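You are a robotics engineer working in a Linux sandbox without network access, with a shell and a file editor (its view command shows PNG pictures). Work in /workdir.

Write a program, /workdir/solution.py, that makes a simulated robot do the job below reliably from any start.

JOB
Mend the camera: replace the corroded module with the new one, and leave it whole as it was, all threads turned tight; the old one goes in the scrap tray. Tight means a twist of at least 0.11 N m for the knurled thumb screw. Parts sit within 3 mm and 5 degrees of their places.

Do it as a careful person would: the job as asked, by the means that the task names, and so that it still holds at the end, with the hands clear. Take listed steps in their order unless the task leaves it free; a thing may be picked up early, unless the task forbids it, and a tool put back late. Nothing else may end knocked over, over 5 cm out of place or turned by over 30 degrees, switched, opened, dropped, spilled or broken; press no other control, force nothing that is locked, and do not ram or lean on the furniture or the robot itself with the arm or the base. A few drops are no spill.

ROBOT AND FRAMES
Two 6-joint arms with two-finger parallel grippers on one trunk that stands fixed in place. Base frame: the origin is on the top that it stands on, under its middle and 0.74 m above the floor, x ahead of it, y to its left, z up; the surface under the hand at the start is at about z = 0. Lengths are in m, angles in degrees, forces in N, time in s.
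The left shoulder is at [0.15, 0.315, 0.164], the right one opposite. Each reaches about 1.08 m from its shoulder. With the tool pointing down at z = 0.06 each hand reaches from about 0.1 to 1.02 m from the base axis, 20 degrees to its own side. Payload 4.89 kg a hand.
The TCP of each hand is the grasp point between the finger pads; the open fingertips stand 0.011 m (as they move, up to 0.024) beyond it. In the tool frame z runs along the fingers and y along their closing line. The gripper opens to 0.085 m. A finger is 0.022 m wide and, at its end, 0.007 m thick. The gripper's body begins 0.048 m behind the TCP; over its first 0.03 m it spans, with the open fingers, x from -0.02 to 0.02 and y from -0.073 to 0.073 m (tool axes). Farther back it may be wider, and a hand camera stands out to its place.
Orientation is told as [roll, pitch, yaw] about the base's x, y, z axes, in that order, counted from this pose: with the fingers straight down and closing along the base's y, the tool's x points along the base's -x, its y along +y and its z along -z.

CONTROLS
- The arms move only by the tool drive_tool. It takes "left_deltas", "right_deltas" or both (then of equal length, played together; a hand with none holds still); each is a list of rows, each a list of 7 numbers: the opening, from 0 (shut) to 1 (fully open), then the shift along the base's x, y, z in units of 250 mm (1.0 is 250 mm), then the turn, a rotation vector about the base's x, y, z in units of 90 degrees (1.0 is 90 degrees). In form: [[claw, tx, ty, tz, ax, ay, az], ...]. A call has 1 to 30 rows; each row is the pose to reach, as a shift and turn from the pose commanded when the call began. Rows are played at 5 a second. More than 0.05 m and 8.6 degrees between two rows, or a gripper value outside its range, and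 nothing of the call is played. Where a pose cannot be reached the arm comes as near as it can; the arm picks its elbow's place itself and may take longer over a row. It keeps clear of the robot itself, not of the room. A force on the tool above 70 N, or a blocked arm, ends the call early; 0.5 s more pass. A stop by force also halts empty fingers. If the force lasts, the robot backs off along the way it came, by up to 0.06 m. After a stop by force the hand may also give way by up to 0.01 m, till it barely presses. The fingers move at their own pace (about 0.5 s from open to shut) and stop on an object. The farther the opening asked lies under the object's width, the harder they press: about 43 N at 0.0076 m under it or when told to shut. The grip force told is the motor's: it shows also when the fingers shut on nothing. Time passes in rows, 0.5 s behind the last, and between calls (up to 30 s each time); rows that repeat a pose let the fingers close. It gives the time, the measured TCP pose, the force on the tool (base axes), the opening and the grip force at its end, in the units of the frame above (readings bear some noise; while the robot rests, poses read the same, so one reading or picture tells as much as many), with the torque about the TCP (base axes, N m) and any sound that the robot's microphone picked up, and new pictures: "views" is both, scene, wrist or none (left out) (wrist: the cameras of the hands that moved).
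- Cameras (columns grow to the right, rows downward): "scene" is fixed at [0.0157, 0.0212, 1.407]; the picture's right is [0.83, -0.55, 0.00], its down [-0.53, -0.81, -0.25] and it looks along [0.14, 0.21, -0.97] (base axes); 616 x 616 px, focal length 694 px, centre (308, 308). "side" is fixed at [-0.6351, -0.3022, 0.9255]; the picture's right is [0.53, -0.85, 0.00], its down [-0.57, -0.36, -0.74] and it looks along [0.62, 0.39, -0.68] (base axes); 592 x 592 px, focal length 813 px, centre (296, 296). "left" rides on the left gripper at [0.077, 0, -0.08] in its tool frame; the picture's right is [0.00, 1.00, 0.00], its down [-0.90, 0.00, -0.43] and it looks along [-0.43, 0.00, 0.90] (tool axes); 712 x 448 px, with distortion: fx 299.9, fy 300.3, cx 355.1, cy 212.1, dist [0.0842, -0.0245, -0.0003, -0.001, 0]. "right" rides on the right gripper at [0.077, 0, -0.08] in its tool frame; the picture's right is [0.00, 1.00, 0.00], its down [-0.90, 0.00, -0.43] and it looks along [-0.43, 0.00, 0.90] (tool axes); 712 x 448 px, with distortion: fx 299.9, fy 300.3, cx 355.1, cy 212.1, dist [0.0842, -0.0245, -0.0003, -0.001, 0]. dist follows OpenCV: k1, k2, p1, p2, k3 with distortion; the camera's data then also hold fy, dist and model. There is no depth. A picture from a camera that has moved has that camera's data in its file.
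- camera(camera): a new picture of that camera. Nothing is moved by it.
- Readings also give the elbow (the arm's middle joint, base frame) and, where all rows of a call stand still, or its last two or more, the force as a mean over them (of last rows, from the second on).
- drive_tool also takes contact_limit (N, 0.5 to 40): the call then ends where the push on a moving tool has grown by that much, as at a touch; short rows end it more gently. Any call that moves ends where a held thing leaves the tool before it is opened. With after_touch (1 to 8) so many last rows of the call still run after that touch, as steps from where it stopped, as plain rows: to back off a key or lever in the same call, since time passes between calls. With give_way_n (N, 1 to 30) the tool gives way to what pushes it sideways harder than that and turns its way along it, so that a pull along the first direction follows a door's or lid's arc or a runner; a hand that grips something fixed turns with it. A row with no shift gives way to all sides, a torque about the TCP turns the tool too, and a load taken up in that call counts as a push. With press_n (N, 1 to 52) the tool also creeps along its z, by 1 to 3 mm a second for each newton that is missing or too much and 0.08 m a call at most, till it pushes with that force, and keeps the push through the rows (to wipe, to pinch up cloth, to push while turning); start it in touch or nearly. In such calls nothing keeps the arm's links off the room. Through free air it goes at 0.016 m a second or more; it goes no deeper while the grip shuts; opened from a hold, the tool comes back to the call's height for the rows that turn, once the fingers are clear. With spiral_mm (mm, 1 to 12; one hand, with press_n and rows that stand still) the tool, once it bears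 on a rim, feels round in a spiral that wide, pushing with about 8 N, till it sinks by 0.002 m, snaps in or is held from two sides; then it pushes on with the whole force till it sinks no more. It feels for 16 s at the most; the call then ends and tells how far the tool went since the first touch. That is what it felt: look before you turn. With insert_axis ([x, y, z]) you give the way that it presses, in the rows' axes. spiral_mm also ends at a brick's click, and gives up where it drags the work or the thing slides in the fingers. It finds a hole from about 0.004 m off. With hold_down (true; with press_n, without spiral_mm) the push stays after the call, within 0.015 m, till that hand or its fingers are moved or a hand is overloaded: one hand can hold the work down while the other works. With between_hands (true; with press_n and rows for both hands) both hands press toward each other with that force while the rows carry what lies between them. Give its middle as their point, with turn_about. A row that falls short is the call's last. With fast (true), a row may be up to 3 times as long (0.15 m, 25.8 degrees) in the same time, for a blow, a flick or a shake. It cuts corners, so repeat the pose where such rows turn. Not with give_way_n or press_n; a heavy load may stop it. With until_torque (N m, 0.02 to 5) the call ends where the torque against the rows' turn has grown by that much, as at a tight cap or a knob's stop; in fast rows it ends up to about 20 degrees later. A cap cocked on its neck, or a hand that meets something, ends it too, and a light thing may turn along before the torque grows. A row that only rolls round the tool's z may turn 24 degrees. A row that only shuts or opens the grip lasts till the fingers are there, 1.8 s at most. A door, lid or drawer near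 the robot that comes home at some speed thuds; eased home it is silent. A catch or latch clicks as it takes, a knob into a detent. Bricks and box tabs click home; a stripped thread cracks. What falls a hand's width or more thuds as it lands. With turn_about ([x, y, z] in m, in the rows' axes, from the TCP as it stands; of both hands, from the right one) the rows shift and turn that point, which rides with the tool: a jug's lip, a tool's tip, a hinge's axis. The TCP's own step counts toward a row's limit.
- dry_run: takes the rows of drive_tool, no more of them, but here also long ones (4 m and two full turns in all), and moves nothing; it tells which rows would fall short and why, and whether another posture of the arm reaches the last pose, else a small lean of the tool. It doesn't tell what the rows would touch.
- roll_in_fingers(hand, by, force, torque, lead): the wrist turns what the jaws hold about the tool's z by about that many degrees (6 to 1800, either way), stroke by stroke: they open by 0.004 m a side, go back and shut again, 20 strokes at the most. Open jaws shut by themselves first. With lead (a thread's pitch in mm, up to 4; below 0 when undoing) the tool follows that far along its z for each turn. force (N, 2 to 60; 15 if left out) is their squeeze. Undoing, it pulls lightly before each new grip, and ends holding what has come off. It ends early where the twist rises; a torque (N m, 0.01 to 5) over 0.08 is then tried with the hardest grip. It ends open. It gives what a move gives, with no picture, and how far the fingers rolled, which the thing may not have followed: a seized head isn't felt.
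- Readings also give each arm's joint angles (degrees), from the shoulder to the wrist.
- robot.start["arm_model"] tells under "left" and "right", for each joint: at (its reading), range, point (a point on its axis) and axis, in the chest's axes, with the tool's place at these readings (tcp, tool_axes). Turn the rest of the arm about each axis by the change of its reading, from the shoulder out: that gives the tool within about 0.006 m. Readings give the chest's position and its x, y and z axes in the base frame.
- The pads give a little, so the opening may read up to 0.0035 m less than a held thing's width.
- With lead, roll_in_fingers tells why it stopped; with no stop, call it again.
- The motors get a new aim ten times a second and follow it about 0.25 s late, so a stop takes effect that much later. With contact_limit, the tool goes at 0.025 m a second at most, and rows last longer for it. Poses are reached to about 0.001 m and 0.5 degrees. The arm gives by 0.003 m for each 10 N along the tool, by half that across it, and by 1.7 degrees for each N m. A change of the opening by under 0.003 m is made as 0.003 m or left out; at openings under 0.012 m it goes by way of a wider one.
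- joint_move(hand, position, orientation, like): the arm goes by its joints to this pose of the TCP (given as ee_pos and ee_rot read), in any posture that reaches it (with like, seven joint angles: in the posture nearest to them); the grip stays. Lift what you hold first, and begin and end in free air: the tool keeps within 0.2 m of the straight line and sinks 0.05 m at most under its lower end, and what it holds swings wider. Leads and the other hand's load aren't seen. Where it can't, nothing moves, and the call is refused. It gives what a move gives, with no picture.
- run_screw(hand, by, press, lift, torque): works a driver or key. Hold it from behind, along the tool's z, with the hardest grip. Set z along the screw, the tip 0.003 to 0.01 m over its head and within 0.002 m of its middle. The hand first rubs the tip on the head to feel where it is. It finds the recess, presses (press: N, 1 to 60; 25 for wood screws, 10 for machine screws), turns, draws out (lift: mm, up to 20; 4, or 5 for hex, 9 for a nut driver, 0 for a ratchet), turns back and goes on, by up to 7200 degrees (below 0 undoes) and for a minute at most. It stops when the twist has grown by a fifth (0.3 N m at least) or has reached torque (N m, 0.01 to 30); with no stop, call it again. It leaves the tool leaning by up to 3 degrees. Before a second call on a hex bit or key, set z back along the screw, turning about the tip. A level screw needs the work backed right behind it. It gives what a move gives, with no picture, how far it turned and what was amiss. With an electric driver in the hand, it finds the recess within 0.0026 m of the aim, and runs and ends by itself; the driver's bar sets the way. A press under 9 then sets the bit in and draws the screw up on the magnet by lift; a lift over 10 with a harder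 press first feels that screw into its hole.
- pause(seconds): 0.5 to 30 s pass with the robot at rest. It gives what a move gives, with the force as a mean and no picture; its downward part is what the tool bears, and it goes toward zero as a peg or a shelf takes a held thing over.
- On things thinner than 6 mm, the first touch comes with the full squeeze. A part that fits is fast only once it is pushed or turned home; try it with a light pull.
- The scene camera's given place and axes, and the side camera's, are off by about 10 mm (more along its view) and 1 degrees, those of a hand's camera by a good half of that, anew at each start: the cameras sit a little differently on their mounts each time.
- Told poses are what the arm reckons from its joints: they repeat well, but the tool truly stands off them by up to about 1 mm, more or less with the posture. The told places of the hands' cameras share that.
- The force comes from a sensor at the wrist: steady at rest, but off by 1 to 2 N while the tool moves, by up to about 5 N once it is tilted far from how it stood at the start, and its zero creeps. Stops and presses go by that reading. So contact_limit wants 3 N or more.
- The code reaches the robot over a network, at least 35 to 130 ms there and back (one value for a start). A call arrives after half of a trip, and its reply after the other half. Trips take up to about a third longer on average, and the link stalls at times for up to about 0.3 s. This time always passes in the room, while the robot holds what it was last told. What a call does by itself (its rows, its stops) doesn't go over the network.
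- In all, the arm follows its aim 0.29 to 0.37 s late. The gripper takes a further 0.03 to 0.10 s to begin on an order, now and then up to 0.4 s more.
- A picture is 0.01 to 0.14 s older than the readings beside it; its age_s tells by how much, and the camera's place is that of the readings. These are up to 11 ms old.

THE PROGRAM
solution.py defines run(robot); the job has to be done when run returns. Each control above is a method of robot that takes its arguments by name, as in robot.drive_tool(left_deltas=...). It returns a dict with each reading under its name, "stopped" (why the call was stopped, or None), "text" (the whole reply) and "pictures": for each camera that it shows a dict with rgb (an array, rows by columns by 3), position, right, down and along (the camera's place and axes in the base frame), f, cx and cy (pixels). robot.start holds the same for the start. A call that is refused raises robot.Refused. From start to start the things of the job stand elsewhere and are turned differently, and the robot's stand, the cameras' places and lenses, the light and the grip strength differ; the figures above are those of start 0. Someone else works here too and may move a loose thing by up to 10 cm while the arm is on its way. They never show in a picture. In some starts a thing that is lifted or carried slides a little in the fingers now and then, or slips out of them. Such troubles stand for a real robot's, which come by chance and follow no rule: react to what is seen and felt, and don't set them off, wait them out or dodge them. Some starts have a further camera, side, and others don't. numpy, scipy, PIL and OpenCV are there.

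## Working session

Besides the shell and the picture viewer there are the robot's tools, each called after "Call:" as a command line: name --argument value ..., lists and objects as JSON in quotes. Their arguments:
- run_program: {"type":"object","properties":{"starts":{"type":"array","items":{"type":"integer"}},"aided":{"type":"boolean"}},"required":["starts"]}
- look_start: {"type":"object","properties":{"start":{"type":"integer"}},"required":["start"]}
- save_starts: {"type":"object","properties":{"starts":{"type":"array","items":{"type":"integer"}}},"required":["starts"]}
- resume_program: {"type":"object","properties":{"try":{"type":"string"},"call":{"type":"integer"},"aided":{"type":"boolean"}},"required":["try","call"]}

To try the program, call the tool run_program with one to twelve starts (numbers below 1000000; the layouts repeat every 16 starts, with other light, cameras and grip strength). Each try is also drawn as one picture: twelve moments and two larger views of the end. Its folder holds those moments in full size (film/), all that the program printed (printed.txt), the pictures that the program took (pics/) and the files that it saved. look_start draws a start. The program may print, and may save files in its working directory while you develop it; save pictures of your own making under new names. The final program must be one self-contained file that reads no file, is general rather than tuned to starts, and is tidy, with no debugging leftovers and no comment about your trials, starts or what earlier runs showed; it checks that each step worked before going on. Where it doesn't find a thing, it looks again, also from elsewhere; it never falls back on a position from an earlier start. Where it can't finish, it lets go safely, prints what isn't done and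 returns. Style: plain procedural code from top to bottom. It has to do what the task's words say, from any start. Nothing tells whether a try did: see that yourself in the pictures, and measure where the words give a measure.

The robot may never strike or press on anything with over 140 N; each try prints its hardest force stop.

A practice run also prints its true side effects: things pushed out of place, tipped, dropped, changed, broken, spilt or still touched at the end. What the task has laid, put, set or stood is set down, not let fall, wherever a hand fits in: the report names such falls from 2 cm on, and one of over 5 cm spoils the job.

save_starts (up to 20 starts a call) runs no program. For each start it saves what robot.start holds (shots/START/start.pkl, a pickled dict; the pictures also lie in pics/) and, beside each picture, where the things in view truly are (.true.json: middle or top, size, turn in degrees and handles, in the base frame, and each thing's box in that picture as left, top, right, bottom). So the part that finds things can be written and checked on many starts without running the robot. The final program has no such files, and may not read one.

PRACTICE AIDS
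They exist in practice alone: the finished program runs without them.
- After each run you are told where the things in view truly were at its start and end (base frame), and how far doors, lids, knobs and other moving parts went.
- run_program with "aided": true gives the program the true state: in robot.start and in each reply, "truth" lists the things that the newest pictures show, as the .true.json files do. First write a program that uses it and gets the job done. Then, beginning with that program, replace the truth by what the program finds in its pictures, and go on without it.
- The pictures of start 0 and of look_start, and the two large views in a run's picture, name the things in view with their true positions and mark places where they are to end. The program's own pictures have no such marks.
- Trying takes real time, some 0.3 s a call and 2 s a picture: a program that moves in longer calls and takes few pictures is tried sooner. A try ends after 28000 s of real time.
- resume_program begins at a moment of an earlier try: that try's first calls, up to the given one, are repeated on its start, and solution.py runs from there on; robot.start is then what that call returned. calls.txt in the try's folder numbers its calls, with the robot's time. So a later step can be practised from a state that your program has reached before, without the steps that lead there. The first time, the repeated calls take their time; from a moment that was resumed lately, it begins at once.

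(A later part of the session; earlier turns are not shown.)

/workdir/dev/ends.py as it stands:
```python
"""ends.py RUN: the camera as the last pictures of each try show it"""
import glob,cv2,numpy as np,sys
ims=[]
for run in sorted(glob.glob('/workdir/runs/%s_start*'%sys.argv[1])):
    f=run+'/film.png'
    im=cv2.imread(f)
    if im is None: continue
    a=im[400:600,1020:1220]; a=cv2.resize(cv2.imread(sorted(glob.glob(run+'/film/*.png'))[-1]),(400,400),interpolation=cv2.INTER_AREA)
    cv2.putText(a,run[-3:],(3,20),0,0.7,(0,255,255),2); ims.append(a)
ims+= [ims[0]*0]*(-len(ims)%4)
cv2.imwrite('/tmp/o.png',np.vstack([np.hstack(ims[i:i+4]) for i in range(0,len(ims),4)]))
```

Call:
run_program --starts '[224,225,226,227,228,229,230,231,232,233,234,235]'

```text
start 224: the program ran to its end; ended at 888 s after 410 calls; force stops 0; side effects: none; picture: runs/062_start224/film.png
truly, at the start (base frame, m): infrared lamp ring middle [0.154, 0.199, 0.053], turned -135.0 degrees; lens shroud middle [0.154, 0.199, 0.046], turned -135.0 degrees; dome cover middle [0.154, 0.199, 0.062], turned -135.0 degrees; new module middle [0.107, 0.282, 0.015], turned -72.0 degrees; knurled thumb screw middle [0.198, 0.243, 0.043], turned -135.0 degrees; knurled thumb screw middle [0.11, 0.156, 0.043], turned -135.0 degrees; corroded module middle [0.154, 0.199, 0.045], turned -135.0 degrees; scrap top [0.06, -0.107, 0.004], turned -136.0 degrees; leaflet middle [0.41, -0.006, 0.133], turned -128.0 degrees
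truly, at the end (base frame, m): infrared lamp ring middle [0.155, 0.199, 0.053], turned -135.0 degrees; lens shroud middle [0.154, 0.2, 0.046], turned -136.0 degrees; dome cover middle [0.154, 0.2, 0.062], turned -135.0 degrees; new module middle [0.154, 0.2, 0.045], turned 45.0 degrees; knurled thumb screw middle [0.198, 0.243, 0.043], turned 0.0 degrees; knurled thumb screw middle [0.11, 0.156, 0.043], turned 4.0 degrees; corroded module middle [0.06, -0.107, 0.025], turned -75.0 degrees; scrap top [0.06, -0.107, 0.004], turned -136.0 degrees; scrap tray middle [0.06, -0.107, 0.013], turned -136.0 degrees; leaflet middle [0.41, -0.006, 0.133], turned -128.0 degrees
Done: find the camera
Done: find the new module
Done: find the tray
Done: take off the left thumb screw
Done: take off the right thumb screw
Done: take off the cover
Done: take off the shroud
Done: take off the ring
Done: scrap the old module
Done: fit the new module
Done: fit the ring
Done: fit the shroud
Done: fit the cover
Done: fit the left thumb screw
Done: fit the right thumb screw
The right thumb screw is tightened to 0.19 N m.
Done: tighten the right thumb screw
The left thumb screw is tightened to 0.18 N m.
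Done: tighten the left thumb screw
Done: see that the old module is still in the tray
The camera is mended.

start 225: the program ran to its end; ended at 1023 s after 458 calls; force stops 0; side effects: none; picture: runs/062_start225/film.png
truly, at the start (base frame, m): infrared lamp ring middle [0.225, -0.27, 0.053], turned -45.0 degrees; lens shroud middle [0.225, -0.27, 0.046], turned -45.0 degrees; dome cover middle [0.225, -0.27, 0.062], turned -45.0 degrees; new module middle [0.35, -0.369, 0.015], turned 146.0 degrees; knurled thumb screw middle [0.181, -0.226, 0.043], turned -45.0 degrees; knurled thumb screw middle [0.269, -0.314, 0.043], turned -45.0 degrees; corroded module middle [0.225, -0.27, 0.045], turned -45.0 degrees; scrap top [0.53, -0.409, 0.004], turned -83.0 degrees; leaflet middle [0.457, -0.058, 0.133], turned -44.0 degrees; scrap tray middle [0.53, -0.409, 0.013], turned -83.0 degrees
truly, at the end (base frame, m): infrared lamp ring middle [0.225, -0.27, 0.053], turned -45.0 degrees; lens shroud middle [0.225, -0.27, 0.046], turned -46.0 degrees; dome cover middle [0.225, -0.271, 0.062], turned -45.0 degrees; new module middle [0.225, -0.27, 0.045], turned 135.0 degrees; knurled thumb screw middle [0.181, -0.226, 0.043], turned 123.0 degrees; knurled thumb screw middle [0.269, -0.314, 0.043], turned 88.0 degrees; corroded module middle [0.532, -0.409, 0.025], turned -15.0 degrees; scrap top [0.53, -0.409, 0.004], turned -83.0 degrees; scrap tray middle [0.53, -0.409, 0.013], turned -83.0 degrees; leaflet middle [0.457, -0.058, 0.133], turned -44.0 degrees
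Done: find the camera
Done: find the new module
Done: find the tray
Done: take off the left thumb screw
Done: take off the right thumb screw
Done: take off the cover
Done: take off the shroud
Done: take off the ring
Done: scrap the old module
Done: fit the new module
Done: fit the ring
Done: fit the shroud
Done: fit the cover
Mishap: the left thumb screw slipped out of the fingers
Done: fit the left thumb screw
Done: fit the right thumb screw
The right thumb screw is tightened to 0.23 N m.
Done: tighten the right thumb screw
The left thumb screw is tightened to 0.17 N m.
Done: tighten the left thumb screw
Done: see that the old module is still in the tray
The camera is mended.

start 226: the program ran to its end; ended at 1160 s after 524 calls; force stops 0; side effects: none; picture: runs/062_start226/film.png
truly, at the start (base frame, m): infrared lamp ring middle [0.118, 0.2, 0.053], turned -90.0 degrees; lens shroud middle [0.118, 0.2, 0.046], turned -90.0 degrees; dome cover middle [0.118, 0.2, 0.062], turned -90.0 degrees; new module middle [-0.049, 0.156, 0.015], turned -163.0 degrees; knurled thumb screw middle [0.118, 0.262, 0.043], turned -90.0 degrees; knurled thumb screw middle [0.118, 0.138, 0.043], turned -90.0 degrees; corroded module middle [0.118, 0.2, 0.045], turned -90.0 degrees; scrap top [0.221, -0.018, 0.004], turned -16.0 degrees; leaflet middle [0.354, 0.315, 0.133], turned -70.0 degrees
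truly, at the end (base frame, m): infrared lamp ring middle [0.118, 0.2, 0.053], turned -90.0 degrees; lens shroud middle [0.118, 0.2, 0.046], turned -90.0 degrees; dome cover middle [0.118, 0.2, 0.062], turned -90.0 degrees; new module middle [0.118, 0.2, 0.045], turned -90.0 degrees; knurled thumb screw middle [0.118, 0.262, 0.043], turned 20.0 degrees; knurled thumb screw middle [0.118, 0.138, 0.043], turned 116.0 degrees; corroded module middle [0.222, -0.019, 0.025], turned -90.0 degrees; scrap top [0.221, -0.018, 0.004], turned -16.0 degrees; scrap tray middle [0.221, -0.018, 0.013], turned -16.0 degrees; leaflet middle [0.354, 0.315, 0.133], turned -70.0 degrees
Done: find the camera
Done: find the new module
Done: find the tray
Done: take off the left thumb screw
Done: take off the right thumb screw
Done: take off the cover
Done: take off the shroud
Done: take off the ring
Done: scrap the old module
Mishap: the plug of the new module is not home
Done: fit the new module
Done: fit the ring
Done: fit the shroud
Done: fit the cover
Done: fit the left thumb screw
Done: fit the right thumb screw
The right thumb screw is tightened to 0.18 N m.
Done: tighten the right thumb screw
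The left thumb screw is tightened to 0.18 N m.
Done: tighten the left thumb screw
Done: see that the old module is still in the tray
The camera is mended.

start 227: the program ran to its end; ended at 991 s after 440 calls; force stops 0; side effects: none; picture: runs/062_start227/film.png
truly, at the start (base frame, m): infrared lamp ring middle [0.225, -0.27, 0.053], turned -45.0 degrees; lens shroud middle [0.225, -0.27, 0.046], turned -45.0 degrees; dome cover middle [0.225, -0.27, 0.062], turned -45.0 degrees; new module middle [0.185, -0.408, 0.015], turned -97.0 degrees; knurled thumb screw middle [0.181, -0.226, 0.043], turned -45.0 degrees; knurled thumb screw middle [0.269, -0.314, 0.043], turned -45.0 degrees; corroded module middle [0.225, -0.27, 0.045], turned -45.0 degrees; scrap top [0.518, -0.373, 0.004], turned -78.0 degrees; leaflet middle [0.327, -0.007, 0.133], turned -49.0 degrees
truly, at the end (base frame, m): infrared lamp ring middle [0.224, -0.27, 0.053], turned -46.0 degrees; lens shroud middle [0.225, -0.27, 0.046], turned -45.0 degrees; dome cover middle [0.224, -0.27, 0.062], turned -45.0 degrees; new module middle [0.225, -0.27, 0.045], turned 135.0 degrees; knurled thumb screw middle [0.181, -0.226, 0.043], turned 83.0 degrees; knurled thumb screw middle [0.269, -0.314, 0.043], turned 91.0 degrees; corroded module middle [0.517, -0.373, 0.025], turned -15.0 degrees; scrap top [0.518, -0.373, 0.004], turned -78.0 degrees; scrap tray middle [0.518, -0.373, 0.013], turned -78.0 degrees; leaflet middle [0.327, -0.007, 0.133], turned -49.0 degrees
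Done: find the camera
Done: find the new module
Done: find the tray
Done: take off the left thumb screw
Done: take off the right thumb screw
Done: take off the cover
Done: take off the shroud
Done: take off the ring
Done: scrap the old module
Done: fit the new module
Done: fit the ring
Done: fit the shroud
Done: fit the cover
Done: fit the left thumb screw
Done: fit the right thumb screw
The right thumb screw is tightened to 0.20 N m.
Done: tighten the right thumb screw
The left thumb screw is tightened to 0.18 N m.
Done: tighten the left thumb screw
Done: see that the old module is still in the tray
The camera is mended.

start 228: the program ran to its end; ended at 888 s after 410 calls; force stops 0; side effects: none; picture: runs/062_start228/film.png
truly, at the start (base frame, m): infrared lamp ring middle [0.225, -0.27, 0.053], turned -45.0 degrees; lens shroud middle [0.225, -0.27, 0.046], turned -45.0 degrees; dome cover middle [0.225, -0.27, 0.062], turned -45.0 degrees; new module middle [0.356, -0.221, 0.015], turned 115.0 degrees; knurled thumb screw middle [0.181, -0.226, 0.043], turned -45.0 degrees; knurled thumb screw middle [0.269, -0.314, 0.043], turned -45.0 degrees; corroded module middle [0.225, -0.27, 0.045], turned -45.0 degrees; scrap top [0.463, -0.394, 0.004], turned -26.0 degrees; leaflet middle [0.469, -0.037, 0.133], turned -50.0 degrees; scrap tray middle [0.463, -0.394, 0.013], turned -26.0 degrees
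truly, at the end (base frame, m): infrared lamp ring middle [0.225, -0.27, 0.053], turned -45.0 degrees; lens shroud middle [0.225, -0.27, 0.046], turned -51.0 degrees; dome cover middle [0.225, -0.27, 0.062], turned -45.0 degrees; new module middle [0.225, -0.27, 0.045], turned -45.0 degrees; knurled thumb screw middle [0.181, -0.226, 0.043], turned 114.0 degrees; knurled thumb screw middle [0.269, -0.314, 0.043], turned 94.0 degrees; corroded module middle [0.462, -0.394, 0.025], turned -45.0 degrees; scrap top [0.463, -0.394, 0.004], turned -26.0 degrees; scrap tray middle [0.463, -0.394, 0.013], turned -26.0 degrees; leaflet middle [0.469, -0.037, 0.133], turned -50.0 degrees
Done: find the camera
Done: find the new module
Done: find the tray
Done: take off the left thumb screw
Done: take off the right thumb screw
Done: take off the cover
Done: take off the shroud
Done: take off the ring
Done: scrap the old module
Done: fit the new module
Done: fit the ring
Done: fit the shroud
Done: fit the cover
Done: fit the left thumb screw
Done: fit the right thumb screw
The right thumb screw is tightened to 0.20 N m.
Done: tighten the right thumb screw
The left thumb screw is tightened to 0.17 N m.
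Done: tighten the left thumb screw
Done: see that the old module is still in the tray
The camera is mended.

start 229: the program ran to its end; ended at 1035 s after 464 calls; force stops 0; side effects: none; picture: runs/062_start229/film.png
truly, at the start (base frame, m): infrared lamp ring middle [0.26, -0.306, 0.053], turned -45.0 degrees; lens shroud middle [0.26, -0.306, 0.046], turned -45.0 degrees; dome cover middle [0.26, -0.306, 0.062], turned -45.0 degrees; new module middle [0.151, -0.5, 0.015], turned -62.0 degrees; knurled thumb screw middle [0.216, -0.262, 0.043], turned -45.0 degrees; knurled thumb screw middle [0.304, -0.349, 0.043], turned -45.0 degrees; corroded module middle [0.26, -0.306, 0.045], turned -45.0 degrees; scrap top [0.506, -0.405, 0.004], turned -111.0 degrees; leaflet middle [0.468, -0.042, 0.133], turned -44.0 degrees
truly, at the end (base frame, m): infrared lamp ring middle [0.26, -0.306, 0.053], turned -45.0 degrees; lens shroud middle [0.26, -0.305, 0.046], turned -50.0 degrees; dome cover middle [0.26, -0.306, 0.062], turned -45.0 degrees; new module middle [0.26, -0.306, 0.045], turned 135.0 degrees; knurled thumb screw middle [0.216, -0.262, 0.043], turned -6.0 degrees; knurled thumb screw middle [0.304, -0.349, 0.043], turned 88.0 degrees; corroded module middle [0.506, -0.406, 0.025], turned -45.0 degrees; scrap top [0.506, -0.405, 0.004], turned -111.0 degrees; scrap tray middle [0.506, -0.405, 0.013], turned -111.0 degrees; leaflet middle [0.468, -0.042, 0.133], turned -44.0 degrees
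Done: find the camera
Done: find the new module
Done: find the tray
Done: take off the left thumb screw
Done: take off the right thumb screw
Done: take off the cover
Done: take off the shroud
Done: take off the ring
Done: scrap the old module
Done: fit the new module
Done: fit the ring
Done: fit the shroud
Done: fit the cover
Mishap: the left thumb screw slipped out of the fingers
Done: fit the left thumb screw
Done: fit the right thumb screw
The right thumb screw is tightened to 0.22 N m.
Done: tighten the right thumb screw
The left thumb screw is tightened to 0.17 N m.
Done: tighten the left thumb screw
Done: see that the old module is still in the tray
The camera is mended.

start 230: the program ran to its end; ended at 1359 s after 709 calls; force stops 1, the hardest at 70 N; side effects: none; picture: runs/062_start230/film.png
truly, at the start (base frame, m): infrared lamp ring middle [0.26, -0.305, 0.053], turned -45.0 degrees; lens shroud middle [0.26, -0.305, 0.046], turned -45.0 degrees; dome cover middle [0.26, -0.305, 0.062], turned -45.0 degrees; new module middle [0.248, -0.494, 0.015], turned -58.0 degrees; knurled thumb screw middle [0.216, -0.262, 0.043], turned -45.0 degrees; knurled thumb screw middle [0.304, -0.349, 0.043], turned -45.0 degrees; corroded module middle [0.26, -0.305, 0.045], turned -45.0 degrees; scrap top [0.571, -0.441, 0.004], turned -77.0 degrees; leaflet middle [0.35, 0.017, 0.133], turned -45.0 degrees; scrap tray middle [0.571, -0.441, 0.013], turned -77.0 degrees
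truly, at the end (base frame, m): infrared lamp ring middle [0.26, -0.306, 0.053], turned -45.0 degrees; lens shroud middle [0.26, -0.306, 0.046], turned -40.0 degrees; dome cover middle [0.26, -0.305, 0.062], turned -45.0 degrees; new module middle [0.26, -0.305, 0.045], turned 135.0 degrees; knurled thumb screw middle [0.216, -0.262, 0.043], turned 56.0 degrees; knurled thumb screw middle [0.304, -0.349, 0.043], turned 91.0 degrees; corroded module middle [0.57, -0.44, 0.025], turned -75.0 degrees; scrap top [0.571, -0.441, 0.004], turned -77.0 degrees; scrap tray middle [0.571, -0.441, 0.013], turned -77.0 degrees; leaflet middle [0.35, 0.017, 0.133], turned -45.0 degrees
Done: find the camera
Done: find the new module
Done: find the tray
Done: take off the left thumb screw
Done: take off the right thumb screw
Done: take off the cover
Done: take off the shroud
Done: take off the ring
Done: scrap the old module
Mishap: the new module slipped out of the fingers
Mishap: the plug of the new module is not home
Mishap: the new module does not go into its place
Done: fit the new module
Done: fit the ring
Done: fit the shroud
Mishap: the cover slipped out of the fingers
Done: fit the cover
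Done: fit the left thumb screw
Done: fit the right thumb screw
The right thumb screw is tightened to 0.19 N m.
Done: tighten the right thumb screw
The left thumb screw is tightened to 0.18 N m.
Done: tighten the left thumb screw
Done: see that the old module is still in the tray
The camera is mended.

start 231: the program ran to its end; ended at 864 s after 392 calls; force stops 0; side effects: none; picture: runs/062_start231/film.png
truly, at the start (base frame, m): infrared lamp ring middle [0.225, -0.27, 0.053], turned -45.0 degrees; lens shroud middle [0.225, -0.27, 0.046], turned -45.0 degrees; dome cover middle [0.225, -0.27, 0.062], turned -45.0 degrees; new module middle [0.176, -0.393, 0.015], turned -48.0 degrees; knurled thumb screw middle [0.181, -0.226, 0.043], turned -45.0 degrees; knurled thumb screw middle [0.269, -0.314, 0.043], turned -45.0 degrees; corroded module middle [0.225, -0.27, 0.045], turned -45.0 degrees; scrap top [0.45, -0.314, 0.004], turned -51.0 degrees; leaflet middle [0.518, -0.085, 0.133], turned -48.0 degrees; scrap tray middle [0.45, -0.314, 0.013], turned -51.0 degrees
truly, at the end (base frame, m): infrared lamp ring middle [0.225, -0.27, 0.053], turned -45.0 degrees; lens shroud middle [0.225, -0.27, 0.046], turned -44.0 degrees; dome cover middle [0.225, -0.271, 0.062], turned -45.0 degrees; new module middle [0.225, -0.27, 0.045], turned -45.0 degrees; knurled thumb screw middle [0.181, -0.226, 0.043], turned 111.0 degrees; knurled thumb screw middle [0.269, -0.314, 0.043], turned 90.0 degrees; corroded module middle [0.451, -0.312, 0.025], turned -15.0 degrees; scrap top [0.45, -0.314, 0.004], turned -51.0 degrees; scrap tray middle [0.45, -0.314, 0.013], turned -51.0 degrees; leaflet middle [0.518, -0.085, 0.133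], turned -48.0 degrees
Done: find the camera
Done: find the new module
Done: find the tray
Done: take off the left thumb screw
Done: take off the right thumb screw
Done: take off the cover
Done: take off the shroud
Done: take off the ring
Done: scrap the old module
Done: fit the new module
Done: fit the ring
Done: fit the shroud
Done: fit the cover
Done: fit the left thumb screw
Done: fit the right thumb screw
The right thumb screw is tightened to 0.20 N m.
Done: tighten the right thumb screw
The left thumb screw is tightened to 0.16 N m.
Done: tighten the left thumb screw
Done: see that the old module is still in the tray
The camera is mended.

start 232: the program ran to its end; ended at 935 s after 420 calls; force stops 0; side effects: none; picture: runs/062_start232/film.png
truly, at the start (base frame, m): infrared lamp ring middle [0.19, -0.235, 0.053], turned -45.0 degrees; lens shroud middle [0.19, -0.235, 0.046], turned -45.0 degrees; dome cover middle [0.19, -0.235, 0.062], turned -45.0 degrees; new module middle [0.162, -0.467, 0.015], turned 56.0 degrees; knurled thumb screw middle [0.146, -0.191, 0.043], turned -45.0 degrees; knurled thumb screw middle [0.233, -0.279, 0.043], turned -45.0 degrees; corroded module middle [0.19, -0.235, 0.045], turned -45.0 degrees; scrap top [0.464, -0.325, 0.004], turned -44.0 degrees; leaflet middle [0.448, 0.015, 0.133], turned -61.0 degrees; scrap tray middle [0.464, -0.325, 0.013], turned -44.0 degrees
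truly, at the end (base frame, m): infrared lamp ring middle [0.19, -0.235, 0.053], turned -45.0 degrees; lens shroud middle [0.19, -0.234, 0.046], turned -44.0 degrees; dome cover middle [0.19, -0.235, 0.062], turned -45.0 degrees; new module middle [0.19, -0.235, 0.045], turned -45.0 degrees; knurled thumb screw middle [0.146, -0.191, 0.043], turned 84.0 degrees; knurled thumb screw middle [0.233, -0.279, 0.043], turned 77.0 degrees; corroded module middle [0.464, -0.326, 0.025], turned -75.0 degrees; scrap top [0.464, -0.325, 0.004], turned -44.0 degrees; scrap tray middle [0.464, -0.325, 0.013], turned -44.0 degrees; leaflet middle [0.448, 0.015, 0.133], turned -61.0 degrees
Done: find the camera
Done: find the new module
Done: find the tray
Done: take off the left thumb screw
Done: take off the right thumb screw
Done: take off the cover
Done: take off the shroud
Done: take off the ring
Done: scrap the old module
Done: fit the new module
Done: fit the ring
Done: fit the shroud
Done: fit the cover
Done: fit the left thumb screw
Done: fit the right thumb screw
The right thumb screw is tightened to 0.19 N m.
Done: tighten the right thumb screw
The left thumb screw is tightened to 0.20 N m.
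Done: tighten the left thumb screw
Done: see that the old module is still in the tray
The camera is mended.

start 233: the program ran to its end; ended at 912 s after 410 calls; force stops 0; side effects: none; picture: runs/062_start233/film.png
truly, at the start (base frame, m): infrared lamp ring middle [0.225, -0.27, 0.053], turned -45.0 degrees; lens shroud middle [0.225, -0.27, 0.046], turned -45.0 degrees; dome cover middle [0.225, -0.27, 0.062], turned -45.0 degrees; new module middle [0.331, -0.218, 0.015], turned -75.0 degrees; knurled thumb screw middle [0.181, -0.226, 0.043], turned -45.0 degrees; knurled thumb screw middle [0.269, -0.314, 0.043], turned -45.0 degrees; corroded module middle [0.225, -0.27, 0.045], turned -45.0 degrees; scrap top [0.462, -0.384, 0.004], turned 38.0 degrees; leaflet middle [0.398, -0.024, 0.133], turned -49.0 degrees; scrap tray middle [0.462, -0.384, 0.013], turned 38.0 degrees
truly, at the end (base frame, m): infrared lamp ring middle [0.225, -0.27, 0.053], turned -45.0 degrees; lens shroud middle [0.225, -0.27, 0.046], turned -45.0 degrees; dome cover middle [0.225, -0.27, 0.062], turned -45.0 degrees; new module middle [0.225, -0.27, 0.045], turned 135.0 degrees; knurled thumb screw middle [0.181, -0.226, 0.043], turned 91.0 degrees; knurled thumb screw middle [0.269, -0.314, 0.043], turned 95.0 degrees; corroded module middle [0.462, -0.384, 0.025], turned -45.0 degrees; scrap top [0.462, -0.384, 0.004], turned 38.0 degrees; scrap tray middle [0.462, -0.384, 0.013], turned 38.0 degrees; leaflet middle [0.398, -0.024, 0.133], turned -49.0 degrees
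Done: find the camera
Done: find the new module
Done: find the tray
Done: take off the left thumb screw
Done: take off the right thumb screw
Done: take off the cover
Done: take off the shroud
Done: take off the ring
Done: scrap the old module
Done: fit the new module
Done: fit the ring
Done: fit the shroud
Done: fit the cover
Done: fit the left thumb screw
Done: fit the right thumb screw
The right thumb screw is tightened to 0.18 N m.
Done: tighten the right thumb screw
The left thumb screw is tightened to 0.17 N m.
Done: tighten the left thumb screw
Done: see that the old module is still in the tray
The camera is mended.

start 234: the program ran to its end; ended at 965 s after 423 calls; force stops 0; side effects: none; picture: runs/062_start234/film.png
truly, at the start (base frame, m): infrared lamp ring middle [0.225, -0.27, 0.053], turned -45.0 degrees; lens shroud middle [0.225, -0.27, 0.046], turned -45.0 degrees; dome cover middle [0.225, -0.27, 0.062], turned -45.0 degrees; new module middle [0.233, -0.421, 0.015], turned 122.0 degrees; knurled thumb screw middle [0.181, -0.226, 0.043], turned -45.0 degrees; knurled thumb screw middle [0.269, -0.314, 0.043], turned -45.0 degrees; corroded module middle [0.225, -0.27, 0.045], turned -45.0 degrees; scrap top [0.445, -0.367, 0.004], turned -24.0 degrees; leaflet middle [0.315, 0.007, 0.133], turned -54.0 degrees
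truly, at the end (base frame, m): infrared lamp ring middle [0.225, -0.27, 0.053], turned -46.0 degrees; lens shroud middle [0.225, -0.27, 0.046], turned -45.0 degrees; dome cover middle [0.224, -0.27, 0.062], turned -45.0 degrees; new module middle [0.225, -0.27, 0.045], turned -45.0 degrees; knurled thumb screw middle [0.181, -0.226, 0.043], turned 89.0 degrees; knurled thumb screw middle [0.269, -0.314, 0.043], turned 94.0 degrees; corroded module middle [0.445, -0.368, 0.025], turned -105.0 degrees; scrap top [0.445, -0.367, 0.004], turned -24.0 degrees; scrap tray middle [0.445, -0.367, 0.013], turned -24.0 degrees; leaflet middle [0.315, 0.007, 0.133], turned -54.0 degrees
Done: find the camera
Done: find the new module
Done: find the tray
Done: take off the left thumb screw
Done: take off the right thumb screw
Done: take off the cover
Done: take off the shroud
Done: take off the ring
Done: scrap the old module
Done: fit the new module
Done: fit the ring
Done: fit the shroud
Done: fit the cover
Done: fit the left thumb screw
Done: fit the right thumb screw
The right thumb screw is tightened to 0.18 N m.
Done: tighten the right thumb screw
The left thumb screw is tightened to 0.18 N m.
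Done: tighten the left thumb screw
Done: see that the old module is still in the tray
The camera is mended.

start 235: the program ran to its end; ended at 905 s after 417 calls; force stops 0; side effects: none; picture: runs/062_start235/film.png
truly, at the start (base frame, m): infrared lamp ring middle [0.225, 0.27, 0.053], turned -135.0 degrees; lens shroud middle [0.225, 0.27, 0.046], turned -135.0 degrees; dome cover middle [0.225, 0.27, 0.062], turned -135.0 degrees; new module middle [0.102, 0.094, 0.015], turned 134.0 degrees; knurled thumb screw middle [0.269, 0.314, 0.043], turned -135.0 degrees; knurled thumb screw middle [0.181, 0.226, 0.043], turned -135.0 degrees; corroded module middle [0.225, 0.27, 0.045], turned -135.0 degrees; scrap top [0.182, -0.032, 0.004], turned -156.0 degrees; leaflet middle [0.524, 0.203, 0.133], turned -118.0 degrees; scrap tray middle [0.182, -0.032, 0.013], turned -156.0 degrees
truly, at the end (base frame, m): infrared lamp ring middle [0.225, 0.27, 0.053], turned -135.0 degrees; lens shroud middle [0.225, 0.27, 0.046], turned -135.0 degrees; dome cover middle [0.225, 0.27, 0.062], turned -135.0 degrees; new module middle [0.225, 0.27, 0.045], turned 45.0 degrees; knurled thumb screw middle [0.269, 0.314, 0.043], turned -31.0 degrees; knurled thumb screw middle [0.181, 0.226, 0.043], turned 13.0 degrees; corroded module middle [0.182, -0.031, 0.025], turned 135.0 degrees; scrap top [0.182, -0.032, 0.004], turned -156.0 degrees; scrap tray middle [0.182, -0.032, 0.013], turned -156.0 degrees; leaflet middle [0.524, 0.203, 0.133], turned -118.0 degrees
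Done: find the camera
Done: find the new module
Done: find the tray
Done: take off the left thumb screw
Done: take off the right thumb screw
Done: take off the cover
Done: take off the shroud
Done: take off the ring
Done: scrap the old module
Done: fit the new module
Done: fit the ring
Done: fit the shroud
Done: fit the cover
Done: fit the left thumb screw
Done: fit the right thumb screw
The right thumb screw is tightened to 0.19 N m.
Done: tighten the right thumb screw
The left thumb screw is tightened to 0.18 N m.
Done: tighten the left thumb screw
Done: see that the old module is still in the tray
The camera is mended.
```

```bash
cd /workdir && python3 dev/ends.py 062; ls runs/062_start230; cat runs/062_start230/printed.txt | tail -30; grep -n -i "stop\|force" runs/062_start230/calls.txt | head -20
```

```text
calls.txt
film
film.png
pics
printed.txt
solution.py
Done: find the camera
Done: find the new module
Done: find the tray
Done: take off the left thumb screw
Done: take off the right thumb screw
Done: take off the cover
Done: take off the shroud
Done: take off the ring
Done: scrap the old module
Mishap: the new module slipped out of the fingers
Mishap: the plug of the new module is not home
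Mishap: the new module does not go into its place
Done: fit the new module
Done: fit the ring
Done: fit the shroud
Mishap: the cover slipped out of the fingers
Done: fit the cover
Done: fit the left thumb screw
Done: fit the right thumb screw
The right thumb screw is tightened to 0.19 N m.
Done: tighten the right thumb screw
The left thumb screw is tightened to 0.18 N m.
Done: tighten the left thumb screw
Done: see that the old module is still in the tray
The camera is mended.
```

View /tmp/o.png

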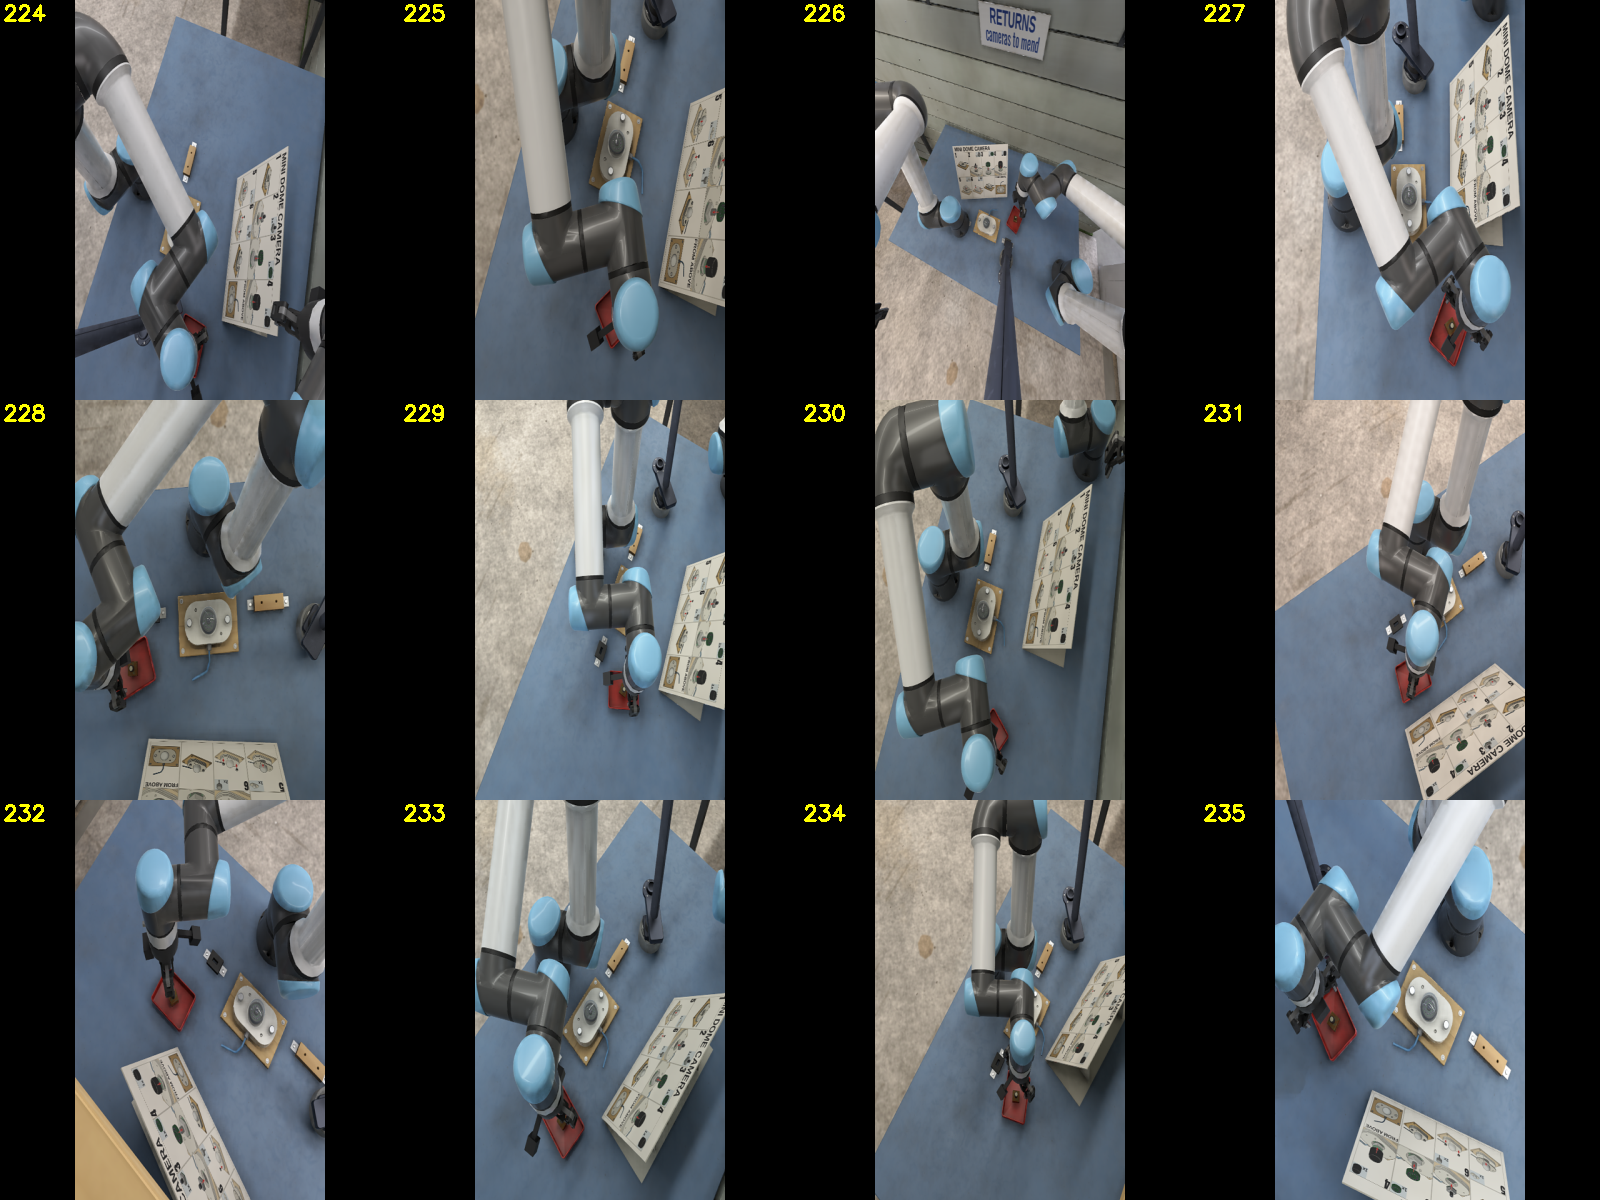

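```bash
cd /workdir && head -5 runs/062_start230/calls.txt | cut -c1-300; wc -l runs/062_start230/calls.txt; ls runs/062_start230/pics | wc -l; ls runs/062_start230/pics | sed -n '1,400p' | grep png | tr '\n' ' '; ls dev
```

```text
1 2.1 s drive_tool
2 3.5 s drive_tool
3 8.3 s drive_tool
4 10.0 s drive_tool
5 13.5 s drive_tool
709 runs/062_start230/calls.txt
146
000_left.png 000_right.png 000_scene.png 000_side.png 008_right.png 012_right.png 016_right.png 022_right.png 028_right.png 031_right.png 034_right.png 038_right.png 040_right.png 108_right.png 114_right.png 158_right.png 164_right.png 173_right.png 178_right.png 187_right.png 193_right.png 201_right.png 207_right.png 209_right.png 218_right.png 223_right.png 225_right.png 229_right.png 237_right.png 244_right.png 247_right.png 250_right.png 260_right.png 265_right.png 268_right.png 270_right.png 277_right.png 393_right.png 403_right.png 405_right.png 412_right.png 524_right.png 534_right.png 536_right.png 543_right.png 575_right.png 577_right.png 580_right.png 587_right.png 594_right.png 596_right.png 598_right.png 605_right.png 610_right.png 612_right.png 614_right.png 624_right.png 627_right.png 631_right.png 633_right.png 639_right.png 641_right.png 648_right.png 650_right.png 652_right.png 660_right.png 665_right.png 667_right.png 669_right.png 678_right.png 683_right.png 768_right.png 770_right.png _resume.py
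ba.py
bench.py
drops.py
dry_lim.pkl
e1.py
e10.py
e2.py
e3.py
e4.py
e5.py
e6.py
e7.py
e8.py
e9.py
ed.py
ends.py
first.py
guess.py
h.py
harness.py
held.py
k1.py
k2.py
k3.py
kin.py
l1.py
l2.py
l3.py
l4.py
lib0.py
loc.py
log.sh
loop.py
m1.npy
m1z.npy
mk.sh
mock.py
mocks.sh
mont.py
p1.py
p2.py
p3.py
plug.py
raket.py
res.py
scr.py
shape.py
shot.py
spin.py
t1.py
t2.py
t3.py
t4.py
tw.py
v1.py
vis.py
x1.py
x2.py
x3.py
x4.py
x5.py
x6.py
```

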